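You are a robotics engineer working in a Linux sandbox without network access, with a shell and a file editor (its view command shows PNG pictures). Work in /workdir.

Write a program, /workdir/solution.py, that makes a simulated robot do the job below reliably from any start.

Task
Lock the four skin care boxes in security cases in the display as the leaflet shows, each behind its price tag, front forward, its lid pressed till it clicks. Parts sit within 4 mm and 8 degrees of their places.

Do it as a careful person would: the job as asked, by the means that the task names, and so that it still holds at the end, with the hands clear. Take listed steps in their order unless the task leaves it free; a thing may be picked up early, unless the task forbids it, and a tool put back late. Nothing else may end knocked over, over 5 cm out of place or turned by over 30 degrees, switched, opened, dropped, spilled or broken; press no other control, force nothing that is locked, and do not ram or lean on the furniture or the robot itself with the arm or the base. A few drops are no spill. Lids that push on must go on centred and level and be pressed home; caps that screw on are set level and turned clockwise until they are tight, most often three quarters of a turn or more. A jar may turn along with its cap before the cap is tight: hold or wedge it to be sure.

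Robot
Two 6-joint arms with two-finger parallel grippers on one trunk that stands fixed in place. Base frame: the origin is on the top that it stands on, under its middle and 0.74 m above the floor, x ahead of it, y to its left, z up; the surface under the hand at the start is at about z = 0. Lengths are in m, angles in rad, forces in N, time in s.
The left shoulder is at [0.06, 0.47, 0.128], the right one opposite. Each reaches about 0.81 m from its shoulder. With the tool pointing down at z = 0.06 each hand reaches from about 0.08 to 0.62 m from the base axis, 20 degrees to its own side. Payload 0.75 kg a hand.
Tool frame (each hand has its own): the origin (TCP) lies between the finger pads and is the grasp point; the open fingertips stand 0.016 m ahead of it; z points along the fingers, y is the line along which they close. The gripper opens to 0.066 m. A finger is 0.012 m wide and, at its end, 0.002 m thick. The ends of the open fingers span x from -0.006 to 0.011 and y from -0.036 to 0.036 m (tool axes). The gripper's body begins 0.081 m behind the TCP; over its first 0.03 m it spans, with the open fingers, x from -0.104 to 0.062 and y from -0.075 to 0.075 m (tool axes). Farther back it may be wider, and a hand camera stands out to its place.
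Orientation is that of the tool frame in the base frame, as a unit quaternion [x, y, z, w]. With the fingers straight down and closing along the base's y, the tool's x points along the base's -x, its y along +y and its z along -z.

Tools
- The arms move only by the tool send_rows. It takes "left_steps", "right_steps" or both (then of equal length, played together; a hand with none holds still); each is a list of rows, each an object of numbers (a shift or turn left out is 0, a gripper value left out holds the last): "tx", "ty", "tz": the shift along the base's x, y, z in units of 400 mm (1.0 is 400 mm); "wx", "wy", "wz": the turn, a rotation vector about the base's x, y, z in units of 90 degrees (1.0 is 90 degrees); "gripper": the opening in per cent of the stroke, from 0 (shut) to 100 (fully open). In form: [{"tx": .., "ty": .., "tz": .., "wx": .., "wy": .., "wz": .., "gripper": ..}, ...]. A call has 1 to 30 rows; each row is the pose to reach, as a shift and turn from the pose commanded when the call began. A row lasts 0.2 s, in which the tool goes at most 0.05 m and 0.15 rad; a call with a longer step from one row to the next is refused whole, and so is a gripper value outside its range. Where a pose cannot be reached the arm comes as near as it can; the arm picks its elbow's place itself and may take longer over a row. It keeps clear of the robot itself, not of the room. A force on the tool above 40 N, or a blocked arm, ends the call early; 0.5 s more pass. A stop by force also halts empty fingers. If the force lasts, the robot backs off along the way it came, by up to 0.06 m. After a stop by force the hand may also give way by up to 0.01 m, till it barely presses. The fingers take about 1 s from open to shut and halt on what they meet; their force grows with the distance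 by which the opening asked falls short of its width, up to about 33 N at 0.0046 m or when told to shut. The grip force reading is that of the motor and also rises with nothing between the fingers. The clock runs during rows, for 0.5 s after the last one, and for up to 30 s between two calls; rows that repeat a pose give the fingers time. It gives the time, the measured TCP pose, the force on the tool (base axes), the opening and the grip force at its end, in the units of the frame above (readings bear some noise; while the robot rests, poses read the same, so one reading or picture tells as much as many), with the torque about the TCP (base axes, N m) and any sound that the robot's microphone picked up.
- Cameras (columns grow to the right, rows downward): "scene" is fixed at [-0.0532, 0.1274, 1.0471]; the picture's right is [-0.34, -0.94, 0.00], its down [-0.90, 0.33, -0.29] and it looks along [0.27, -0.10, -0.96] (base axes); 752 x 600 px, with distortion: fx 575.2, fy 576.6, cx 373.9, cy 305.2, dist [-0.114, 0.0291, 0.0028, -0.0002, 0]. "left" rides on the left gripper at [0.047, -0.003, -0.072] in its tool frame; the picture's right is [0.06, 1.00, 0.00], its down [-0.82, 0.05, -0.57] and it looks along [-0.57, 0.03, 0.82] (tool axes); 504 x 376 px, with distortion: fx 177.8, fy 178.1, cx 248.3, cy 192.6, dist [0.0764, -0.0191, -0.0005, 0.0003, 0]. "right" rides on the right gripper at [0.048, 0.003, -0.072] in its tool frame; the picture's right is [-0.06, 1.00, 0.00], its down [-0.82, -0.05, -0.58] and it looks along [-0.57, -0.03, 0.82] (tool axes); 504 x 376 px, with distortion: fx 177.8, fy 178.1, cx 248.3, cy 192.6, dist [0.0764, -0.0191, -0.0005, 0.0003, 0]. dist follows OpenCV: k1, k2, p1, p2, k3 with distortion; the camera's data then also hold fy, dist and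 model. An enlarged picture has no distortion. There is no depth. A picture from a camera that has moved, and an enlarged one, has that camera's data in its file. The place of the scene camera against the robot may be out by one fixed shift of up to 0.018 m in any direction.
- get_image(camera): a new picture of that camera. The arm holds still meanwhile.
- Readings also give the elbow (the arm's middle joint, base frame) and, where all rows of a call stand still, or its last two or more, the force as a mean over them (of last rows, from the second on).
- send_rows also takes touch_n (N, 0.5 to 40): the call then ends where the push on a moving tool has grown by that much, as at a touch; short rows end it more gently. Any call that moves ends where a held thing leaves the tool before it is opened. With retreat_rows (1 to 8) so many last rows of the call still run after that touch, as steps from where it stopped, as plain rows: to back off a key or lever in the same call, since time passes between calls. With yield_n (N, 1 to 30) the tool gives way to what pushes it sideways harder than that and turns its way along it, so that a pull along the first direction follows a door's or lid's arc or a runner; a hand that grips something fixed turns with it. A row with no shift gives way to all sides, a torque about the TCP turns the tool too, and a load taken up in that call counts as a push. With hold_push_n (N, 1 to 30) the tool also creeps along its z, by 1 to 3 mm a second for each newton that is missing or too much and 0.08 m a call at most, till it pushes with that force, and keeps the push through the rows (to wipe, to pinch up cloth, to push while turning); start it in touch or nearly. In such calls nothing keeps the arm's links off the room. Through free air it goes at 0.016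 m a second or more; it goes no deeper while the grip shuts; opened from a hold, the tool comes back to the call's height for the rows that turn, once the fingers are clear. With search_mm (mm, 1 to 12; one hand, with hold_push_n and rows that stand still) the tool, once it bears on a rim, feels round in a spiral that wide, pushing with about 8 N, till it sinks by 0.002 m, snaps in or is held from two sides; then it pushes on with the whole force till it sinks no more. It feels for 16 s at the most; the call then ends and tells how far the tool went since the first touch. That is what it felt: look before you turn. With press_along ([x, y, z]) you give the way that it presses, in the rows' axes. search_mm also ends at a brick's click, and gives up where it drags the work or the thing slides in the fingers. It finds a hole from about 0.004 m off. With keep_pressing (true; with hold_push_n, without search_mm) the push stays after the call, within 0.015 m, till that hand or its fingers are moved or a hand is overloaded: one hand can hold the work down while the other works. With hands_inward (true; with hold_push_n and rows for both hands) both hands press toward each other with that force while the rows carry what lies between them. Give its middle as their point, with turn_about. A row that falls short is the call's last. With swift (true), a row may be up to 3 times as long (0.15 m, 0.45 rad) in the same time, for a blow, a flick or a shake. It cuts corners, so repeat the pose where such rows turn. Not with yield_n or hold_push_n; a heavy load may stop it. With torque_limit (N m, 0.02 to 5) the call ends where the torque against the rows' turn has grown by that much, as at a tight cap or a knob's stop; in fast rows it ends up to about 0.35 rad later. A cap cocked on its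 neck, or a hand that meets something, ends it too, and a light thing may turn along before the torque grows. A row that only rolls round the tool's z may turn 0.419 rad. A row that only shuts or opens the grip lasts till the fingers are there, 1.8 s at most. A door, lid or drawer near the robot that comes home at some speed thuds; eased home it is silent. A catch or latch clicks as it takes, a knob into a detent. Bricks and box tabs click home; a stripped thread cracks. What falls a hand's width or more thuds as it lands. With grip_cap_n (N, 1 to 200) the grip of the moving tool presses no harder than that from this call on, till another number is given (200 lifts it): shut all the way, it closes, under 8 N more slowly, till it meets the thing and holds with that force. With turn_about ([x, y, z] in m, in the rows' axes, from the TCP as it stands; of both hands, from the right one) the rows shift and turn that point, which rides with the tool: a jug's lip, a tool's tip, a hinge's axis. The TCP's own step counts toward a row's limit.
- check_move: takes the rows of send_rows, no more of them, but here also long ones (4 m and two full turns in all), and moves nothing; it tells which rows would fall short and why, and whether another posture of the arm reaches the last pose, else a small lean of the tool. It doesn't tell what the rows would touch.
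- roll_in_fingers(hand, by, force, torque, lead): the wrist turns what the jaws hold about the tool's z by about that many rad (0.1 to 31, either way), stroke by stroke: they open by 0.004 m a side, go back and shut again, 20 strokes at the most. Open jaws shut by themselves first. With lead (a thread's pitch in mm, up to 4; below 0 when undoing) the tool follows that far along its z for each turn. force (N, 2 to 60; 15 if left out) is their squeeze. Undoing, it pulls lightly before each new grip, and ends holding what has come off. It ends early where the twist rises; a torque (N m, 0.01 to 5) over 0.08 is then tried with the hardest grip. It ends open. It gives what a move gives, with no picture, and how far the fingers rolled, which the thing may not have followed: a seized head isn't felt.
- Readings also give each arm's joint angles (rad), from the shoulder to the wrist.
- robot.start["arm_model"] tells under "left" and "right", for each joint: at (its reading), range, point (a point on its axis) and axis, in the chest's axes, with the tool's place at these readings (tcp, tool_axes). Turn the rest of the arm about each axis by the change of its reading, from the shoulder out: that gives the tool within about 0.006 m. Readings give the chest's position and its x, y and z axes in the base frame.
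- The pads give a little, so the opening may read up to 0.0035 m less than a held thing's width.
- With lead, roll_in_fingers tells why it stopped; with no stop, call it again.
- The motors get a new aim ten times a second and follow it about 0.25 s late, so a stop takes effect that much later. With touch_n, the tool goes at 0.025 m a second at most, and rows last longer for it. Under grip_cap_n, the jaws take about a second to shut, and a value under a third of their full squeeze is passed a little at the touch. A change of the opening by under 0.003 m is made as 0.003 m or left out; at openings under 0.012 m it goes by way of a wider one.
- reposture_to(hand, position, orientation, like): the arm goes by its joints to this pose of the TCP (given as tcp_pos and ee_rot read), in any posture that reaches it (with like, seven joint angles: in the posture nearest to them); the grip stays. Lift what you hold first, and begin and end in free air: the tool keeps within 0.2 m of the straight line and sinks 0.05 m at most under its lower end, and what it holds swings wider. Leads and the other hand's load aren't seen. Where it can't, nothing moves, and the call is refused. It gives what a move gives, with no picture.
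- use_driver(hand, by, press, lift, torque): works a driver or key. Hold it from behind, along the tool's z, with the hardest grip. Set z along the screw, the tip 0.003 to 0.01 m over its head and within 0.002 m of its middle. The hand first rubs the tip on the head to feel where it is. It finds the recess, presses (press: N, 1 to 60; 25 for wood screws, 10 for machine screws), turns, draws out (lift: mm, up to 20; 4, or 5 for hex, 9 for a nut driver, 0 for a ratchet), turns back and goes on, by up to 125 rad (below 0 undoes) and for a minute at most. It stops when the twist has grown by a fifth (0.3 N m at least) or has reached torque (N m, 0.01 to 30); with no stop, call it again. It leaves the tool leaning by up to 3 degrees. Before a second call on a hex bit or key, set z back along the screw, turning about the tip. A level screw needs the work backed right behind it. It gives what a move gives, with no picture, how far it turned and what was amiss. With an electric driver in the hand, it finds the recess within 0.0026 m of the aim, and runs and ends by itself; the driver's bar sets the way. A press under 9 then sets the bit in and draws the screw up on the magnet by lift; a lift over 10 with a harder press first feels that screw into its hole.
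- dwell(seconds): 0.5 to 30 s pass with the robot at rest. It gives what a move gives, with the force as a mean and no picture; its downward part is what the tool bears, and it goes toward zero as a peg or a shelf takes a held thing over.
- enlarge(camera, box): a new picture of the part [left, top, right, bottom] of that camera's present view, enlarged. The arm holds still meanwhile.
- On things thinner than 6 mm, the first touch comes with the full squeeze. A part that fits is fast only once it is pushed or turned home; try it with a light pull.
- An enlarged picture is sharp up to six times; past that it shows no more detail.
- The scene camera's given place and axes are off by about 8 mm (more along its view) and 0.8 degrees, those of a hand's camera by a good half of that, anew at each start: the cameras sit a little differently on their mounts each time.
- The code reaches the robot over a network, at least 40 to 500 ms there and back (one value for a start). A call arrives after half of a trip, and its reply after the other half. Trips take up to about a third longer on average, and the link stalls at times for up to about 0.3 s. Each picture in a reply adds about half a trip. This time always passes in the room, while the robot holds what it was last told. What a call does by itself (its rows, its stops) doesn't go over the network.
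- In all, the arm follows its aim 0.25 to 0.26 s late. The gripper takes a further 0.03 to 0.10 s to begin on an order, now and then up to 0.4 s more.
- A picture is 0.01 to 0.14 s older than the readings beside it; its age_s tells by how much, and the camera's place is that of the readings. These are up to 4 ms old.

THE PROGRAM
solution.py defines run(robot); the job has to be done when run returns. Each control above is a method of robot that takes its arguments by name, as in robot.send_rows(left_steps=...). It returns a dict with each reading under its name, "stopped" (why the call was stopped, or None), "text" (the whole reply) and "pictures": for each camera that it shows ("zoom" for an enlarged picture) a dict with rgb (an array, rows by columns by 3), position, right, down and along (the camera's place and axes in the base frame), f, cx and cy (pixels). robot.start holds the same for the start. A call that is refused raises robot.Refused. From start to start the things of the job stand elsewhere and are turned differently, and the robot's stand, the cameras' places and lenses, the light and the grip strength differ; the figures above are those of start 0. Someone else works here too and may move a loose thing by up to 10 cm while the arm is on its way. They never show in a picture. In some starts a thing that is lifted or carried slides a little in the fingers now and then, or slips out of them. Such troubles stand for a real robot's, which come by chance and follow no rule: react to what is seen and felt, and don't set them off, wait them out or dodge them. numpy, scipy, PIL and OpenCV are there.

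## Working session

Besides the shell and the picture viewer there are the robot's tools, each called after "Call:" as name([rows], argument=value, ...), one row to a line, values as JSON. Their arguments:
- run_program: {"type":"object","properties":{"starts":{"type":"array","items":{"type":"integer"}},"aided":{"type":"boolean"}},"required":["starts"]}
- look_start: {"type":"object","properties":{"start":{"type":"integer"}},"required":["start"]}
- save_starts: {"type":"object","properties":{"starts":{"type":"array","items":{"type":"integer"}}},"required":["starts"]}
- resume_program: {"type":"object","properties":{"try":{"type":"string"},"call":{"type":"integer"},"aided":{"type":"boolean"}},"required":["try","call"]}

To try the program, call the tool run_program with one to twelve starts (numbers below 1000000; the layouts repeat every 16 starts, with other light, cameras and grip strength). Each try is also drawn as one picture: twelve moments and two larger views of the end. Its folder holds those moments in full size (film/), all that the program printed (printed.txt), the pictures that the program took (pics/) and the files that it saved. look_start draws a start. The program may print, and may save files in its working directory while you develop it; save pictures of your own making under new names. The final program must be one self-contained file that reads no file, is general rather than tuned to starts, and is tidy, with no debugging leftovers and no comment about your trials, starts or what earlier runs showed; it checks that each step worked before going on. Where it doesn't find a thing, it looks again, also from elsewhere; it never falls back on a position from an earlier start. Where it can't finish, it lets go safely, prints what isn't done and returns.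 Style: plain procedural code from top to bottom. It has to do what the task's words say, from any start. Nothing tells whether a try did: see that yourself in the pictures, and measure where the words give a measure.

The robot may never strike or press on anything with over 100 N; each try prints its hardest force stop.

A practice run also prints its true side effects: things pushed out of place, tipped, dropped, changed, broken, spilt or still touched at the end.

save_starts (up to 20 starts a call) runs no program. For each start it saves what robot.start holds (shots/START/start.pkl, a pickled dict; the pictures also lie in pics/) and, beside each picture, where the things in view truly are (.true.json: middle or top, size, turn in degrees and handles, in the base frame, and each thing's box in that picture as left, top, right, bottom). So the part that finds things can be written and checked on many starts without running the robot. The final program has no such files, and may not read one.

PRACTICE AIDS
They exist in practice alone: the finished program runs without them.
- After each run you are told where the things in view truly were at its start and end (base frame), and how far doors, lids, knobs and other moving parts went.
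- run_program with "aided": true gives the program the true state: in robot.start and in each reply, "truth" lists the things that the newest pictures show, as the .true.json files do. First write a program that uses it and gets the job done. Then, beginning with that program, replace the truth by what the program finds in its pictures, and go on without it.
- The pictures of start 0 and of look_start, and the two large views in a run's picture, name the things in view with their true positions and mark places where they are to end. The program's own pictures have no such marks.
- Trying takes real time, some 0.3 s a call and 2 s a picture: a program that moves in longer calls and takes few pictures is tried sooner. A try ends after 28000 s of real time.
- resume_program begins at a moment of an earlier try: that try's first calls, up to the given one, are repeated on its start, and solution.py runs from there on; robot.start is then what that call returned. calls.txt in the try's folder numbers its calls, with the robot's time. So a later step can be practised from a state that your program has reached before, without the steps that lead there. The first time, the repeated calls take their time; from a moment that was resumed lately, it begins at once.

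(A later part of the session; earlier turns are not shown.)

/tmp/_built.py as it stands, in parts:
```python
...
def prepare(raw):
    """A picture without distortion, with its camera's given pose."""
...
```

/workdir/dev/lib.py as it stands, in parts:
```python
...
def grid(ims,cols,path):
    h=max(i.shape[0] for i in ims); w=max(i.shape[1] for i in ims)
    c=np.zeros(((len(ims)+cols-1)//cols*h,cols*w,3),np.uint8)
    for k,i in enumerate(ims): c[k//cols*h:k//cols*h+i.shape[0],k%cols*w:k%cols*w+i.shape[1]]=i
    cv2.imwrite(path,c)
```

```bash
cd /workdir; cat src/20_vision.py src/30_arm.py src/35_motion.py
```

```text
# ---------------------------------------------------------------- fitting shapes to pictures

def prepare(raw):
    """A picture without distortion, with its camera's given pose."""
    rgb = raw["rgb"].astype(np.float32)
    h, w = rgb.shape[:2]
    free = np.ones((h, w), np.uint8)
    if "dist" in raw:
        given = np.array([[raw["f"], 0, raw["cx"]], [0, raw["fy"], raw["cy"]], [0, 0, 1]])
        plain = np.array([[raw["f"], 0, raw["cx"]], [0, raw["f"], raw["cy"]], [0, 0, 1]])
        u, v = cv2.initUndistortRectifyMap(given, np.array(raw["dist"], float), None, plain, (w, h), cv2.CV_32FC1)
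        rgb = cv2.remap(rgb, u, v, cv2.INTER_CUBIC, borderMode=cv2.BORDER_REPLICATE)
        free = ((u >= 0) & (u <= w - 1) & (v >= 0) & (v <= h - 1)).astype(np.uint8)
    free = cv2.erode(free, np.ones((5, 5), np.uint8), borderValue=0)
    axes = Rotation.from_matrix(np.c_[raw["right"], raw["down"], raw["along"]]).as_matrix()
    return dict(rgb=cv2.GaussianBlur(rgb, (0, 0), 0.6), free=free, f=raw["f"],
                centre=np.array([raw["cx"], raw["cy"]]), given=pose(raw["position"], axes))


def project(picture, camera, points):
    """Pixels and depths of points."""
    local = (np.asarray(points) - camera[:3, 3]) @ camera[:3, :3]
    depth = np.maximum(local[..., 2], 1e-3)
    return picture["centre"] + picture["f"] * local[..., :2] / depth[..., None], depth


def pixels_at(image, uv):
    flat = uv.reshape(len(uv), -1, 2).astype(np.float32)
    values = cv2.remap(image, flat, None, cv2.INTER_LINEAR, borderMode=cv2.BORDER_REPLICATE)
    return values.reshape(uv.shape[:-1] + image.shape[2:])


def in_view(picture, uv):
    h, w = picture["free"].shape
    at = np.clip(np.rint(uv), 0, [w - 1, h - 1]).astype(int)
    return picture["free"][at[..., 1], at[..., 0]] > 0


def solid_blocks(things):
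    return [(thing["pose"] @ pose(middle), size) for thing in things for middle, size in SHAPE[thing["kind"]]["blocks"]]


def hidden(eye, points, blocks, margin=-0.3 * MM):
    """Which points have one of the blocks between them and the eye."""
    result = np.zeros(len(points), bool)
    for T, size in blocks:
        start = (eye - T[:3, 3]) @ T[:3, :3]
        way = (points - eye) @ T[:3, :3] + 1e-12
        a, b = (-size / 2 - margin - start) / way, (size / 2 + margin - start) / way
        enter, leave = np.minimum(a, b).max(axis=1), np.maximum(a, b).min(axis=1)
        result |= (enter < leave) & (leave > 0) & (enter < 1)
    return result


def visible_edges(picture, camera, thing, others=()):
    """The edge samples of a thing that the picture should show."""
    shape, T, eye = SHAPE[thing["kind"]], thing["pose"], camera[:3, 3]
    sight = unit(place(inverse(T), eye) - shape["point"])
    facing, beyond = (shape["normal"] * sight).sum(1), (shape["other"] * sight).sum(1)
    higher = (shape["normal"] - shape["other"]) @ T[2, :3] > 0.7
    keep = np.flatnonzero((facing > 0) & ((beyond <= 0) | (higher & (beyond > 0.1))))
    points = place(T, shape["point"][keep])
    uv, depth = project(picture, camera, points)
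    good = in_view(picture, uv) & (depth > 0.02)
    if good.any():
        good[good] = ~(hidden(eye, points[good], solid_blocks([thing]))
                       | hidden(eye, points[good], solid_blocks(o for o in others if o is not thing), 0.5 * MM))
    keep, points, uv, depth = keep[good], points[good], uv[good], depth[good]
    run = project(picture, camera, points + MM * shape["along"][keep] @ T[:3, :3].T)[0] - uv
    across = unit(run)[:, ::-1] * [-1, 1]
    inward = project(picture, camera, points + MM * shape["inward"][keep] @ T[:3, :3].T)[0] - uv
    reach = (across * inward).sum(1)
    return dict(index=keep, uv=uv, depth=depth, run=run, across=across * np.where(reach < 0, -1, 1)[:, None],
                colour=np.where(beyond[keep, None] <= 0, shape["outline"][keep], shape["crease"][keep]),
                width=shape["width"][keep] / MM * np.abs(reach), line=shape["width"][keep] > 0,
                number=shape["number"][keep], weight=np.clip(norm(run) * 4 / 5, 0, 1))


def edge_response(picture, edges, reach):
    """How well each sample's edge shows at whole pixels from -reach to reach across it."""
    gap = np.where(edges["line"], np.clip(np.rint(edges["width"] / 2 + 1.3), 2, 6), 1).astype(int)
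    pad = int(gap.max())
    steps = np.arange(-reach - pad, reach + pad + 1)
    run = unit(edges["run"]) * np.clip(norm(edges["run"]) * 0.8, 0.8, 3)[:, None]
    uv = (edges["uv"][:, None, None] + steps[:, None, None] * edges["across"][:, None, None]
          + np.arange(-2, 3)[:, None] * run[:, None, None])
    profile = np.einsum("nstc,nc->ns", pixels_at(picture["rgb"], uv), edges["colour"]) / 5
    at = np.arange(pad, pad + 2 * reach + 1)
    inner = np.take_along_axis(profile, at + gap[:, None], axis=1)
    outer = np.take_along_axis(profile, at - gap[:, None], axis=1)
    ridge = 1.5 * (profile[:, at] - 0.65 * np.maximum(inner, outer) - 0.35 * np.minimum(inner, outer))
    response = np.where(edges["line"][:, None], ridge, inner - outer)
    return response * in_view(picture, uv[:, at, 2])


def edge_points(picture, edges, reach):
    """For each sample, the best edge within reach: its distance in pixels and how far to trust it."""
    response = edge_response(picture, edges, reach + 1)
    before, middle, after = response[:, :-2], response[:, 1:-1], response[:, 2:]
    steps = np.arange(-reach, reach + 1)
    merit = np.sqrt(np.maximum(middle, 0)) * np.exp(-0.7 * (steps / reach) ** 2)
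    merit *= (middle >= before) & (middle > after) & (before != 0) & (after != 0)
    best = merit.argmax(axis=1)
    rows = np.arange(len(best))
    a, b, c = before[rows, best], middle[rows, best], after[rows, best]
    distance = steps[best] + np.clip(0.5 * (a - c) / np.minimum(a - 2 * b + c, -1e-6), -0.5, 0.5)
    return distance, np.clip((b - 2.0) / 6.0, 0, 1) * (merit[rows, best] > 0)


def pixel_gradient(picture, camera, points, across):
    """Change of each point's pixel across its edge per metre that the point moves."""
    local = (points - camera[:3, 3]) @ camera[:3, :3]
    slope = np.c_[across, -(across * local[:, :2]).sum(1) / local[:, 2]] * (picture["f"] / local[:, 2:])
    return slope @ camera[:3, :3].T


def fit(pictures, camera, things, reaches=(8, 5, 3, 2, 2), others=()):
    """Refine a camera and things on pictures of that camera.

    Each is a dict with a pose and its covariance; an optional "prior" is the pose that the covariance
    belongs to.  A thing marked "held" rides with the camera.  Refined copies come back, the things
    with "support", the share of their expected edges that was found, and "seen", the amount of them.
    """
    bodies = [dict(body) for body in [camera] + list(things)]
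    priors = [body.pop("prior", body["pose"]) for body in bodies]
    trusts = [np.linalg.inv(body["cov"]) for body in bodies]
    first = bodies[0]["pose"]
    size = 6 * len(bodies)
    for reach in reaches:
        found = []
        for k, thing in enumerate(bodies[1:], 1):
            for picture in pictures:
                edges = visible_edges(picture, bodies[0]["pose"], thing, bodies[1:] + list(others))
                if len(edges["uv"]) >= 4:
                    distance, trust = edge_points(picture, edges, reach)
                    share = np.bincount(edges["number"], edges["weight"])[edges["number"]]
                    noise = 0.3 ** 2 + (0.15 * MM * picture["f"] / edges["depth"]) ** 2
                    found.append(dict(edges, k=k, picture=picture, trust=trust, noise=noise,
                                      goal=edges["uv"] + distance[:, None] * edges["across"],
                                      worth=edges["weight"] / np.maximum(1, share / 3) / noise))
        for narrow in (1.0, 0.7, 0.5):
            H, g = np.zeros((size, size)), np.zeros(size)
            eye = bodies[0]["pose"]
            carried = eye @ inverse(first)
            for k, body in enumerate(bodies):
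                block = slice(6 * k, 6 * k + 6)
                H[block, block] += trusts[k]
                g[block] += trusts[k] @ offset(carried @ priors[k] if body.get("held") else priors[k], body["pose"])
            for m in found:
                thing = bodies[m["k"]]
                points = place(thing["pose"], SHAPE[thing["kind"]]["point"][m["index"]])
                m["miss"] = ((m["goal"] - project(m["picture"], eye, points)[0]) * m["across"]).sum(1)
                slope = pixel_gradient(m["picture"], eye, points, m["across"])
                J = np.c_[-slope, -np.cross(points - eye[:3, 3], slope), slope, np.cross(points - thing["pose"][:3, 3], slope)]
                if thing.get("held"):
                    J[:, :6] = 0
                scale = np.maximum(0.5 * reach * narrow, 1.5 * np.sqrt(m["noise"]))
                w = m["worth"] * m["trust"] / (1 + (m["miss"] / scale) ** 2) ** 2
                at = np.r_[0:6, 6 * m["k"]:6 * m["k"] + 6]
                H[np.ix_(at, at)] += (J.T * w) @ J
                g[at] += (J.T * w) @ m["miss"]
            step = np.linalg.solve(H, g).reshape(-1, 6)
            for body, d in zip(bodies, step):
                body["pose"] = nudged(body["pose"], d)
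            for thing in bodies[1:]:
                if thing.get("held"):
                    thing["pose"] = bodies[0]["pose"] @ inverse(eye) @ thing["pose"]
    cov = np.linalg.inv(H)
    for k, body in enumerate(bodies):
        own = [m for m in found if m["k"] == k]
        body["cov"] = cov[6 * k:6 * k + 6, 6 * k:6 * k + 6]
        body["seen"] = sum(m["weight"].sum() for m in own)
        body["support"] = sum((m["weight"] * m["trust"] * (m["miss"] ** 2 < 9 * m["noise"])).sum() for m in own) / max(body["seen"], 1e-6)
    bodies[0]["found"] = found
    return bodies[0], bodies[1:]


def best_shifts(picture, edge_sets, radius, step, count=3):
    """The shifts in pixels under which the edges match the picture best, with their scores from 0 to 1."""
    edges = {key: np.concatenate([e[key] for e in edge_sets]) for key in edge_sets[0]}
    if edges["weight"].sum() < 3:
        return []
    marks = np.linspace(0, edges["weight"].sum(), int(min(edges["weight"].sum() * 1.5, 260)) + 2)[1:-1]
    edges = {key: value[np.searchsorted(np.cumsum(edges["weight"]), marks)] for key, value in edges.items()}
    if ("soft", step) not in picture:
        picture["soft", step] = cv2.GaussianBlur(picture["rgb"], (0, 0), 0.55 * step)
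    ticks = np.arange(-int(radius / step), int(radius / step) + 1) * step
    shifts = np.stack(np.meshgrid(ticks, ticks), axis=-1)
    uv = (edges["uv"][:, None] + shifts.reshape(-1, 2)).astype(np.float32)
    gap = np.where(edges["line"], np.maximum(edges["width"] / 2 + 1.3, 1.3 * step), max(1, 0.7 * step))
    side = (gap[:, None] * edges["across"])[:, None].astype(np.float32)
    inner, middle, outer = [(pixels_at(picture["soft", step], uv + s * side) @ edges["colour"][:, :, None].astype(np.float32))[..., 0]
                            for s in (1, 0, -1)]
    response = np.where(edges["line"][:, None], 2 * (middle - 0.65 * np.maximum(inner, outer) - 0.35 * np.minimum(inner, outer)), inner - outer)
    score = np.where(in_view(picture, uv), np.tanh(np.maximum(response, -5) / 10), 0.1).mean(axis=0).reshape(len(ticks), -1)
    score = (score * (1 - 0.15 * (norm(shifts) / radius) ** 2)).astype(np.float32)
    peaks = np.argwhere(score >= cv2.dilate(score, np.ones((5, 5), np.uint8)))
    peaks = sorted(peaks, key=lambda at: -score[at[0], at[1]])[:count]
    return [(shifts[i, j], float(score[i, j])) for i, j in peaks]


def swung(picture, camera, uv, shift):
    """The camera turned so that what it shows at uv moves by shift."""
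    before, after = [unit(np.r_[at - picture["centre"], picture["f"]]) for at in (uv, uv + shift)]
    return nudged(camera, np.r_[0, 0, 0, camera[:3, :3] @ np.cross(after, before)])


# ---------------------------------------------------------------- arm geometry

SHOULDER = {"left": np.array([0.06, 0.47, 0.128]), "right": np.array([0.06, -0.47, 0.128])}
UPPER_ARM, ELBOW_OFFSET, FOREARM, HAND_LENGTH = np.hypot(0.3, 0.06), np.arctan2(0.06, 0.3), 0.3, 0.1997
JOINT_LOW = np.array([-2.9, -1.7, 0.3, -1.6, 0.15, -3.02])
JOINT_HIGH = np.array([2.9, 1.2, 3.05, 1.6, 2.18, 3.02])
STROKE = 0.066


def links(hand, q):
    """Elbow, wrist, tool pose and joint axes at these joint angles."""
    waist = rot_z(q[0])
    fore = waist @ rot_y(q[1] + q[2])
    rolled = fore @ rot_z(q[3])
    R = rolled @ rot_y(q[4]) @ rot_z(q[5])
    elbow = SHOULDER[hand] + UPPER_ARM * (waist @ rot_y(q[1] + ELBOW_OFFSET))[:, 2]
    wrist = elbow + FOREARM * fore[:, 2]
    axes = np.array([UP, waist[:, 1], waist[:, 1], fore[:, 2], rolled[:, 1], R[:, 2]])
    return elbow, wrist, pose(wrist + HAND_LENGTH * R[:, 2], R), axes


def tool_pose(hand, q):
    return links(hand, q)[2]


def joint_angles(hand, T):
    """Joint angles for a tool pose; beyond reach, those of the stretched arm."""
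    w = T[:3, 3] - HAND_LENGTH * T[:3, 2] - SHOULDER[hand]
    c = np.clip((w @ w - UPPER_ARM ** 2 - FOREARM ** 2) / (2 * UPPER_ARM * FOREARM), -1, 1)
    bend, swing = np.arccos(c), np.arctan2(w[1], w[0])
    lean = np.arctan2(np.hypot(w[0], w[1]), w[2]) - np.arctan2(FOREARM * np.sin(bend), UPPER_ARM + FOREARM * c)
    M = (rot_z(swing) @ rot_y(lean + bend)).T @ T[:3, :3]
    return np.array([swing, lean - ELBOW_OFFSET, bend + ELBOW_OFFSET, np.arctan2(M[1, 2], M[0, 2]),
                     np.arccos(np.clip(M[2, 2], -1, 1)), np.arctan2(M[2, 1], -M[2, 0])])


def joint_room(q):
    """The least distance of any joint from its limit."""
    return min((q - JOINT_LOW).min(), (JOINT_HIGH - q).min())


def jacobian(hand, q):
    elbow, wrist, T, axes = links(hand, q)
    pivots = np.array([SHOULDER[hand], SHOULDER[hand], elbow, wrist, wrist, wrist])
    return np.c_[np.cross(axes, T[:3, 3] - pivots), axes].T


def lever(arm_vector):
    """How a nudge of a frame moves a frame that is fixed to it at this distance."""
    A = np.eye(6)
    A[:3, 3:] = np.cross(arm_vector, np.eye(3))
    return A


# ---------------------------------------------------------------- moving by the readings

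LAG_UP = np.array([4.0, -2.0, 3.0, 6.0, 6.0, 6.0]) / 1000
LAG_DOWN = np.array([-4.0, -35.0, -15.0, -6.0, -7.0, -5.0]) / 1000


def reading(job, hand):
    return pose(job["reply"][hand + "_tcp_pos"], Rotation.from_quat(job["reply"][hand + "_ee_rot"]).as_matrix())


def reposture(job, hand, T):
    """Go to a pose in free air; the pose commanded is then known exactly."""
    job["reply"] = job["robot"].reposture_to(hand=hand, position=T[:3, 3].tolist(),
                                             orientation=Rotation.from_matrix(T[:3, :3]).as_quat().tolist())
    job[hand].update(command=T, synced=True)


def rows_to(start, poses):
    steps = [offset(T, start) / np.repeat([0.4, np.pi / 2], 3) for T in poses]
    return [dict(zip(("tx", "ty", "tz", "wx", "wy", "wz"), step.tolist())) for step in steps]


def send(job, hand, commands, opening=None, **options):
    """Play commanded poses, with more rows between those that lie too far apart.  False after a stop."""
    arm = job[hand]
    poses = []
    for T in commands:
        last = poses[-1] if poses else arm["command"]
        d = offset(T, last)
        n = int(max(norm(d[:3]) / 0.049, norm(d[3:]) / 0.148)) + 1
        poses += [nudged(last, d * (i + 1) / n) for i in range(n)]
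    while poses:
        batch = list(itertools.takewhile(lambda T: norm(offset(T, arm["command"])[3:]) < 2.9, poses[:30]))
        rows = rows_to(arm["command"], batch)
        if opening is not None:
            for row in rows:
                row["gripper"] = float(np.clip(100 * opening / STROKE, 0, 100))
        job["reply"] = job["robot"].send_rows(**{hand + "_steps": rows}, **options)
        arm["command"], poses = batch[-1], poses[len(batch):]
        if job["reply"]["stopped"]:
            arm.update(command=reading(job, hand), synced=False)
            return False
    return True


def lag_scale(hand, q):
    """The shoulder's friction grows with the load of the outstretched arm."""
    return np.array([1, max(norm((links(hand, q)[1] - SHOULDER[hand])[:2]), 0.12) / 0.43, 1, 1, 1, 1])


def follow(job, hand, path, **options):
    """Take the joints along a path, each commanded ahead by its friction lag, and learn that lag anew."""
    arm = job[hand]
    first = last = joint_angles(hand, reading(job, hand))
    ahead = (joint_angles(hand, arm["command"]) - first) / lag_scale(hand, first)
    way, commands = np.zeros(6), []
    for q in path:
        going = np.abs(q - last) > 0.0012
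        way = np.where(going, np.sign(q - last), way)
        last = np.where(going, q, last)
        lag = np.where(way > 0, arm["lag_up"], np.where(way < 0, arm["lag_down"], ahead))
        commands.append(tool_pose(hand, np.clip(q + lag * lag_scale(hand, q), JOINT_LOW - 0.1, JOINT_HIGH + 0.015)))
    if not send(job, hand, commands + commands[-1:], **options):
        return False
    now = joint_angles(hand, reading(job, hand))
    behind = (joint_angles(hand, arm["command"]) - now) / lag_scale(hand, now)
    if arm["synced"] and np.abs(now - path[-1]).max() < 0.02 and not arm["touching"]:
        arm["lag_up"] += 0.5 * (way > 0) * np.clip(behind - arm["lag_up"], -0.006, 0.006)
        arm["lag_down"] += 0.5 * (way < 0) * np.clip(behind - arm["lag_down"], -0.006, 0.006)
    return True


def timed(hand, corners, speed):
    """Joint angles, one set a row, along a line of joint angles; it starts and ends slowly."""
    poses = [tool_pose(hand, q) for q in corners]
    steps = [offset(b, a) for a, b in zip(poses, poses[1:])]
    marks = np.r_[0, np.cumsum([max(norm(d[:3]) / (0.2 * speed), norm(d[3:]) / 0.13, 1e-6) for d in steps])]
    pace = np.ones(int(marks[-1] + 1.9))
    pace[0] *= 0.7
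    pace[-1] *= 0.35
    at = np.cumsum(pace) / pace.sum() * marks[-1]
    return np.array([np.interp(at, marks, column) for column in np.transpose(corners)]).T
```

```bash
cd /workdir; cat dev/lib.py dev/kin.py dev/rig.py dev/cat.py; cat solution.py
```

```text
import glob, pickle, json, sys, time
_src=''.join(open(f).read() for f in sorted(glob.glob('/workdir/src/*.py')))
open('/tmp/_built.py','w').write(_src)
exec(compile(_src,'/tmp/_built.py','exec'))
np.set_printoptions(precision=3,suppress=True,linewidth=170)
def kind_of(n):
    n=n.replace('security ','').replace('lock ','').replace(' box','')
    return n if n in SIZE else None
def true_things(truth,sd=(0.3,0.3,0.05),rd=(0.02,0.02,0.3)):
    out=[]
    for t in truth:
        k=kind_of(t['name'])
        if k: out.append(dict(kind=k,pose=pose(t['centre'],rot_z(t['yaw']*DEG)),cov=spread(np.array(sd),np.array(rd))))
    return out
def draw(picture,camera,things,scale=1,gain=1.3,others=()):
    im=np.clip(picture['rgb']*gain,0,255).astype(np.uint8)[:,:,::-1].copy()
    im[picture['free']==0]=im[picture['free']==0]//2+np.array([60,0,0],np.uint8)
    im=cv2.resize(im,None,fx=scale,fy=scale,interpolation=cv2.INTER_CUBIC)
    for t in things:
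        e=visible_edges(picture,camera,t,list(things)+list(others))
        if len(e['uv'])==0: continue
        d,tr=edge_points(picture,e,2)
        for u,dd,w in zip(e['uv'],d,tr):
            c=(0,255,0) if w>0.3 and abs(dd)<1.2 else (0,0,255)
            cv2.circle(im,tuple(np.rint(((u+0.5)*scale-0.5)*16).astype(int)),16,c,-1,cv2.LINE_AA,4)
    return im
def back(picture,camera,uv,z):
    d=camera[:3,:3]@np.r_[(np.array(uv)-picture['centre'])/picture['f'],1]
    return camera[:3,3]+d*(z-camera[2,3])/d[2]
def fmt(d): return '['+' '.join('%5.1f'%v for v in d[:3]/MM)+' |'+' '.join('%5.2f'%v for v in d[3:]/DEG)+']'
def grid(ims,cols,path):
    h=max(i.shape[0] for i in ims); w=max(i.shape[1] for i in ims)
    c=np.zeros(((len(ims)+cols-1)//cols*h,cols*w,3),np.uint8)
    for k,i in enumerate(ims): c[k//cols*h:k//cols*h+i.shape[0],k%cols*w:k%cols*w+i.shape[1]]=i
    cv2.imwrite(path,c)
import numpy as np
from scipy.spatial.transform import Rotation
SH={'left':np.array([0.06,0.47,0.128]),'right':np.array([0.06,-0.47,0.128])}
L1=np.hypot(0.3,0.06); AL=np.arctan2(0.06,0.3); L2=0.3; L3=0.1997
def Rz(a): c,s=np.cos(a),np.sin(a); return np.array([[c,-s,0],[s,c,0],[0,0,1.]])
def Ry(a): c,s=np.cos(a),np.sin(a); return np.array([[c,0,s],[0,1.,0],[-s,0,c]])
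def Rx(a): c,s=np.cos(a),np.sin(a); return np.array([[1.,0,0],[0,c,-s],[0,s,c]])
def pose(p=(0,0,0),R=np.eye(3)):
    T=np.eye(4); T[:3,:3]=R; T[:3,3]=p; return T
def inv(T): return pose(-T[:3,:3].T@T[:3,3],T[:3,:3].T)
def rv(R): return Rotation.from_matrix(R).as_rotvec()
def ex(w): return Rotation.from_rotvec(w).as_matrix()
def fk(h,q):
    A=Rz(q[0]); B=A@Ry(q[1]+q[2]); R=B@Rz(q[3])@Ry(q[4])@Rz(q[5])
    return pose(SH[h]+L1*(A@Ry(q[1]+AL))[:,2]+L2*B[:,2]+L3*R[:,2],R)
def ik(h,T):
    w=T[:3,3]-L3*T[:3,2]-SH[h]; r=np.hypot(w[0],w[1]); d=np.linalg.norm(w)
    c=(d*d-L1*L1-L2*L2)/(2*L1*L2)
    if abs(c)>1: return None
    e=np.arccos(c); u=np.arctan2(r,w[2])-np.arctan2(L2*np.sin(e),L1+L2*c)
    q0=np.arctan2(w[1],w[0]); M=(Rz(q0)@Ry(u+e)).T@T[:3,:3]
    return np.array([q0,u-AL,e+AL,np.arctan2(M[1,2],M[0,2]),np.arccos(np.clip(M[2,2],-1,1)),np.arctan2(M[2,1],-M[2,0])])
def down(yaw,tilt=0): return Rz(yaw)@Ry(np.pi)@Ry(-tilt)
def read(r,h): return pose(r[h+'_tcp_pos'],Rotation.from_quat(r[h+'_ee_rot']).as_matrix())
import numpy as np, pickle, time
from kin import *
class Rig:
    def __init__(s,robot):
        s.r=robot; s.cmd={}; s.log=[]; s.last=robot.start
    def repose(s,h,T):
        r=s.r.reposture_to(hand=h,position=[float(v) for v in T[:3,3]],orientation=[float(v) for v in Rotation.from_matrix(T[:3,:3]).as_quat()])
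        s.cmd[h]=T; s.last=r; s.log.append(dict(kind='move',h=h,cmd=T,r=r)); return r
    def go(s,h,T,g=None,step=0.04,hold=0,**kw):
        T0=s.cmd[h]; q0=ik(h,T0); q1=ik(h,T)
        n=1
        while True:
            Ts=[fk(h,q0+(q1-q0)*i/n) for i in range(n+1)]
            if all(np.linalg.norm(a[:3,3]-b[:3,3])<step and np.linalg.norm(rv(a[:3,:3]@b[:3,:3].T))<0.145 for a,b in zip(Ts,Ts[1:])): break
            n+=1
        Ts=Ts[1:]+[T]*hold
        while Ts:
            rows=[]; T0=s.cmd[h]
            for U in Ts[:20]:
                v=np.r_[(U[:3,3]-T0[:3,3])/0.4,rv(U[:3,:3]@T0[:3,:3].T)/(np.pi/2)]
                row=dict(zip(['tx','ty','tz','wx','wy','wz'],map(float,v)))
                if g is not None: row['gripper']=g
                rows.append(row)
            r=s.r.send_rows(**{h+'_steps':rows},**kw)
            s.cmd[h]=U; Ts=Ts[20:]
            if r['stopped']: print('STOPPED',r['text'])
        s.last=r; s.log.append(dict(kind='move',h=h,cmd=T,r=r)); return r
    def pic(s,cam,box=None,tag=''):
        r=s.r.get_image(camera=cam) if box is None else s.r.enlarge(camera=cam,box=[int(v) for v in box])
        p=list(r['pictures'].values())[0]
        s.log.append(dict(kind='pic',cam=cam,p=p,r=s.last,tag=tag,truth=r.get('truth'),cmd=dict(s.cmd),box=box)); return p
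    def save(s): pickle.dump(dict(start=s.r.start,log=s.log),open('log.pkl','wb'))
def proj(p,X):
    d=np.array(X)-p['position']; z=d@p['along']
    x,y=d@p['right']/z,d@p['down']/z
    k=p.get('dist',np.zeros(5)); r2=x*x+y*y; g=1+k[0]*r2+k[1]*r2*r2
    return np.array([p['cx']+p['f']*x*g,p['cy']+p['f']*y*g])
import sys, cv2, numpy as np
# cat.py out cols scale files...
out,cols,sc=sys.argv[1],int(sys.argv[2]),float(sys.argv[3])
ims=[cv2.imread(f) for f in sys.argv[4:]]
ims=[cv2.resize(i,None,fx=sc,fy=sc,interpolation=cv2.INTER_AREA if sc<1 else cv2.INTER_CUBIC) for i in ims]
h=max(i.shape[0] for i in ims); w=max(i.shape[1] for i in ims)
rows=(len(ims)+cols-1)//cols
c=np.zeros((rows*h,cols*w,3),np.uint8)
for k,i in enumerate(ims):
    y,x=(k//cols)*h,(k%cols)*w
    c[y:y+i.shape[0],x:x+i.shape[1]]=i
    cv2.putText(c,sys.argv[4+k].split('/')[-1][:-4],(x+4,y+14),0,0.45,(0,255,255),1)
cv2.imwrite(out,c)
import sys; sys.path.insert(0,'/workdir/dev')
from lib import *
import kin
def run(robot):
    job=dict(robot=robot,reply=robot.start); rng=np.random.default_rng(0); log=[]
    for h in HANDS: job[h]=dict(lag_up=LAG_UP.copy(),lag_down=LAG_DOWN.copy(),touching=False)
    def go(h,T,speed=0.17,**kw):
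        q0=joint_angles(h,reading(job,h)); q1=joint_angles(h,T)
        follow(job,h,timed(h,np.linspace(q0,q1,12),speed),**kw)
        log.append((h,job[h]['command'],job['reply']))
        return offset(reading(job,h),T)
    for h,sg in(('left',1),('right',-1)):
        reposture(job,h,pose([0.2,0.55*sg,0.25],kin.down(0.5*sg)))
    pics=[]
    for h,sg in(('left',1),('right',-1)):
        go(h,pose([0.3,0.56*sg,0.13],kin.down(0*sg)))
        for w in(0.066,0.05,0.034,0.0):
            send(job,h,[job[h]['command']],opening=w); pics.append((h,job['reply'],robot.get_image(camera=h)['pictures'][h]))
        print(job['reply']['text'][:400])
        go(h,pose([0.3,0.5*sg,0.22],kin.down(0*sg)))
    h='left'
    for k in range(3):
        T=pose([0.215,0.12-0.05*k,0.17],kin.down(-np.pi/2))
        print('far',fmt(go(h,T)))
        for dz in(0.02,0.015,0.01):
            T=nudged(T,np.r_[rng.normal(0,0.002,2),-dz,rng.normal(0,0.01,3)]); print(' down',fmt(go(h,T,0.06)))
        for i in range(3):
            T=nudged(T,np.r_[rng.normal(0,0.0012,2),0,rng.normal(0,0.005,3)]); print(' side',fmt(go(h,T,0.06)))
        print(job[h]['lag_up']*1000,job[h]['lag_down']*1000)
        go(h,shifted(T,UP*0.05))
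    T=pose([0.13,0.06,0.05],kin.down(-np.pi/2)); go(h,shifted(T,UP*0.1)); go(h,T); T=shifted(T,-UP*0.035); go(h,T,0.05)
    C=job[h]['command']
    for d in(0.01,0.02,0.03,0.04,0.05):
        ok=send(job,h,[shifted(C,-UP*(d-0.005)),shifted(C,-UP*d),shifted(C,-UP*d)]); log.append((h,job[h]['command'],job['reply']))
        print(d,ok,fmt(offset(reading(job,h),T)),job['reply'][h+'_force'],job['reply'][h+'_moment'],job['reply']['stopped'])
        if not ok: break
    go(h,shifted(T,UP*0.1))
    pickle.dump((pics,log),open('log.pkl','wb'))
```

```bash
cd /workdir; cat > dev/f1.py <<'E'
import sys; sys.path.insert(0,'/workdir/dev')
from lib import *
ims=[]
for s in (0,1):
    pics,log=pickle.load(open(f'runs/006_start{s}/log.pkl','rb'))
    for h,r,p in pics:
        P=prepare(p)
        print(s,h,r[h+'_width'],r[h+'_tcp_pos'])
        if h=='left' or s==0:
            ims.append(cv2.resize(np.clip(P['rgb']*1.5,0,255).astype(np.uint8)[:,:,::-1],None,fx=1,fy=1))
grid(ims,4,'view/f1.png')
E
python dev/f1.py; ls start0/pics shots/0 shots/0/pics; ls view
```

```text
0 left 0.066 [0.301, 0.5599, 0.1301]
0 left 0.0499 [0.3007, 0.5598, 0.1296]
0 left 0.034 [0.301, 0.5595, 0.1283]
0 left 0.0 [0.3008, 0.5593, 0.1279]
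0 right 0.066 [0.2998, -0.5605, 0.1289]
0 right 0.0499 [0.2998, -0.5604, 0.1277]
0 right 0.034 [0.2995, -0.5604, 0.1274]
0 right 0.0 [0.2994, -0.5603, 0.1272]
1 left 0.0659 [0.3013, 0.56, 0.1294]
1 left 0.0499 [0.3011, 0.5597, 0.128]
1 left 0.0339 [0.3008, 0.5596, 0.1276]
1 left 0.0 [0.3009, 0.5598, 0.1275]
1 right 0.0659 [0.2994, -0.5591, 0.1306]
1 right 0.0499 [0.2999, -0.5589, 0.1303]
1 right 0.0339 [0.2996, -0.5589, 0.1302]
1 right 0.0 [0.2996, -0.5585, 0.1299]
shots/0:
pics
start.pkl

shots/0/pics:
000_left.json
000_left.png
000_left.true.json
000_right.json
000_right.png
000_right.true.json
000_scene.json
000_scene.png
000_scene.true.json

start0/pics:
000_left.json
000_left.png
000_right.json
000_right.png
000_scene.json
000_scene.png
a.png
a0.png
a1.png
b.png
f1.png
m0.png
m1.png
m2.png
m3.png
ta.png
tb.png
tc.png
td.png
```

View /workdir/view/f1.png

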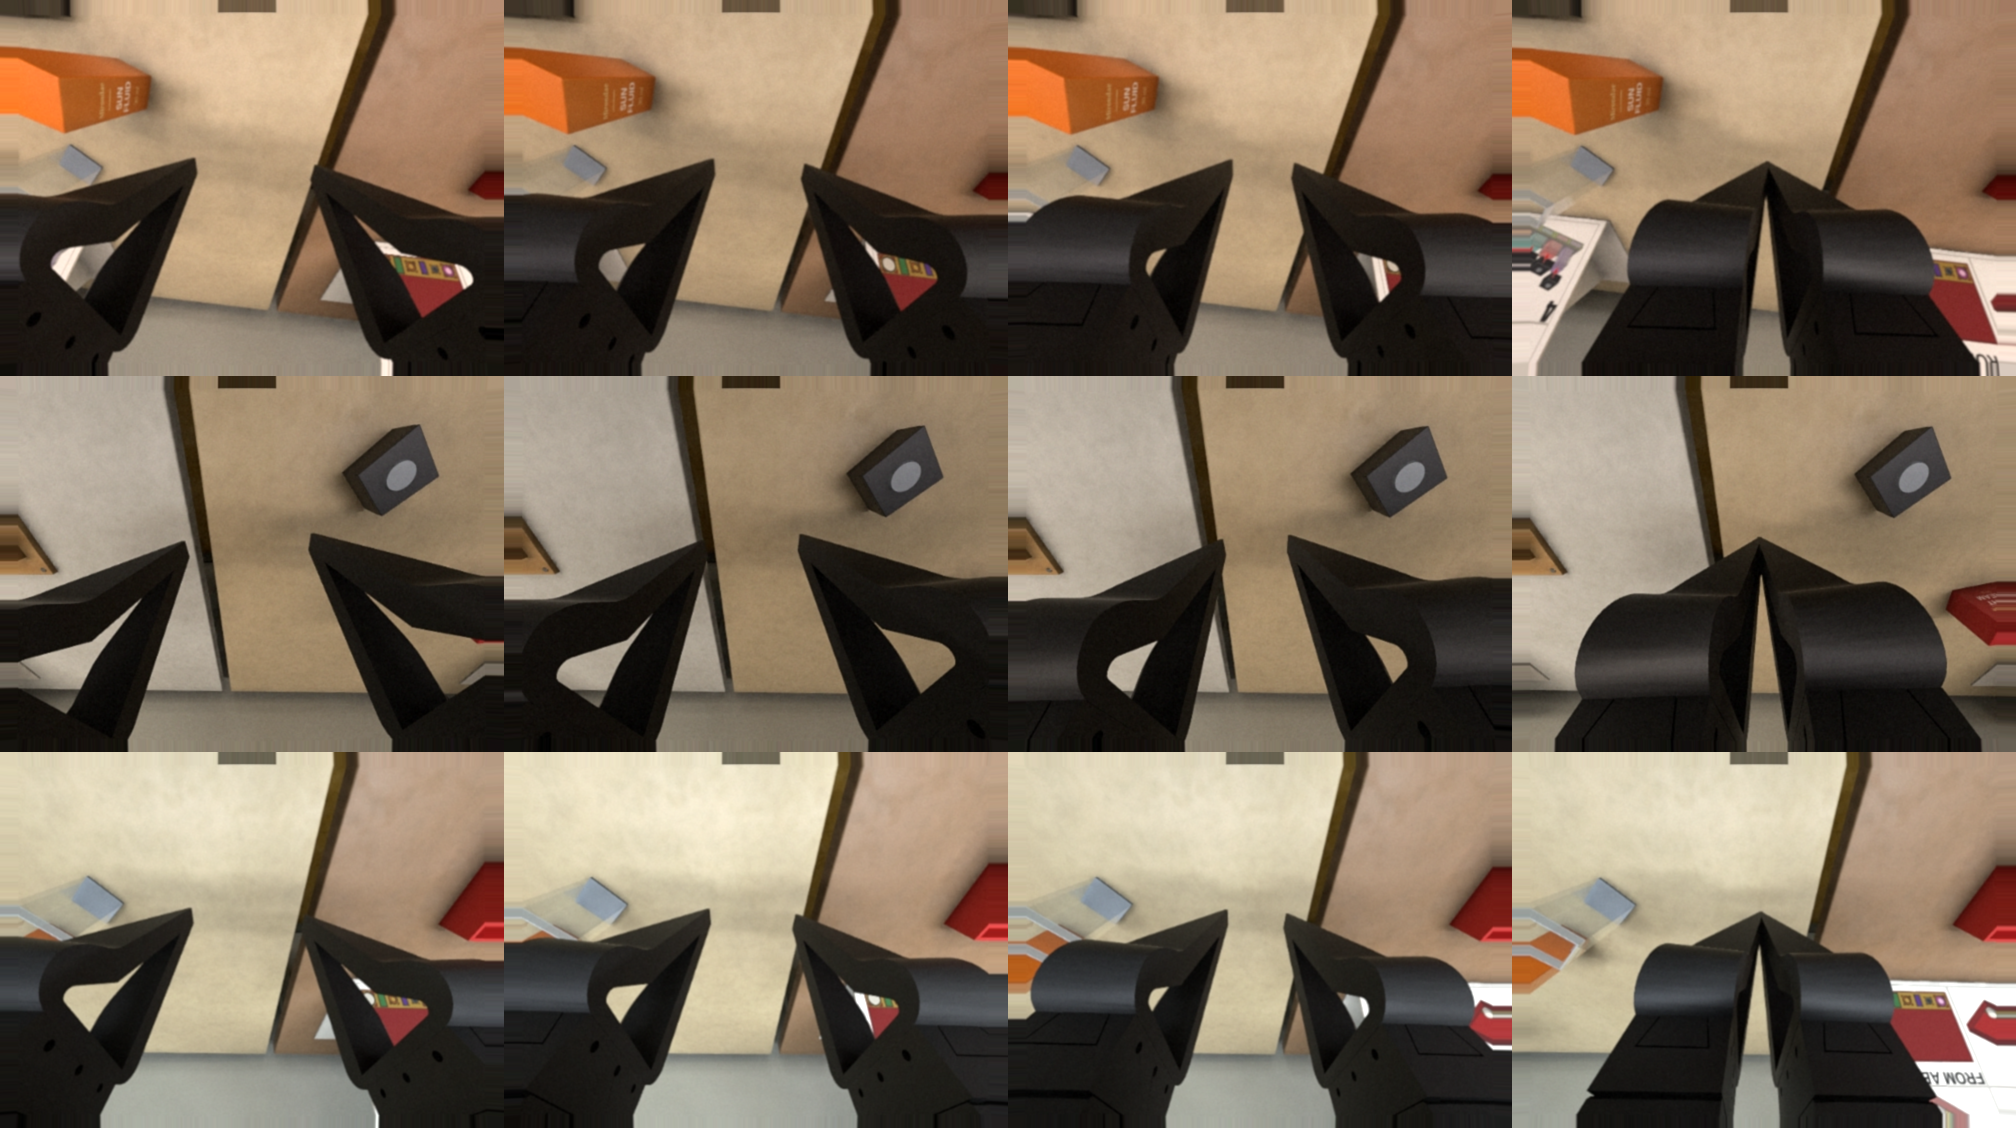

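View /workdir/start0/pics/000_scene.png

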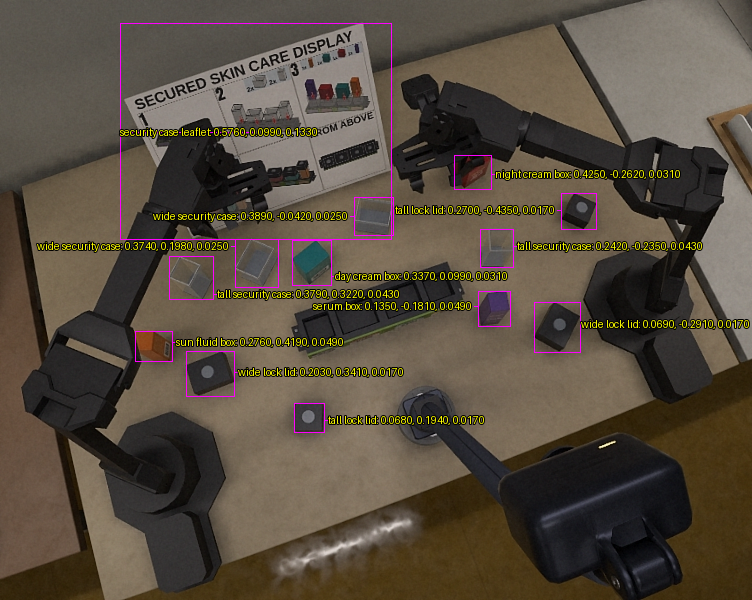

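```bash
cd /workdir; cat > dev/f2.py <<'E'
import sys; sys.path.insert(0,'/workdir/dev')
from lib import *
pics,log=pickle.load(open(f'runs/006_start1/log.pkl','rb'))
ims=[]
for k in (0,2):
    h,r,p=pics[k]
    P=prepare(p)
    im=np.clip(255*(np.maximum(P['rgb'],0)/255)**0.55,0,255).astype(np.uint8)[140:,:,::-1]
    im=cv2.resize(im,None,fx=3.5,fy=3.5,interpolation=cv2.INTER_CUBIC)
    for x in range(0,504,20): cv2.putText(im,str(x),(int((x+.5)*3.5),12),0,0.4,(0,0,255)); cv2.line(im,(int((x+.5)*3.5),12),(int((x+.5)*3.5),20),(0,0,255))
    for y in range(160,376,20): cv2.putText(im,str(y),(0,int((y-140+.5)*3.5)),0,0.4,(0,255,255))
    ims.append(im)
grid(ims,1,'view/f2.png')
E
python dev/f2.py
```

```text
(no output)
```

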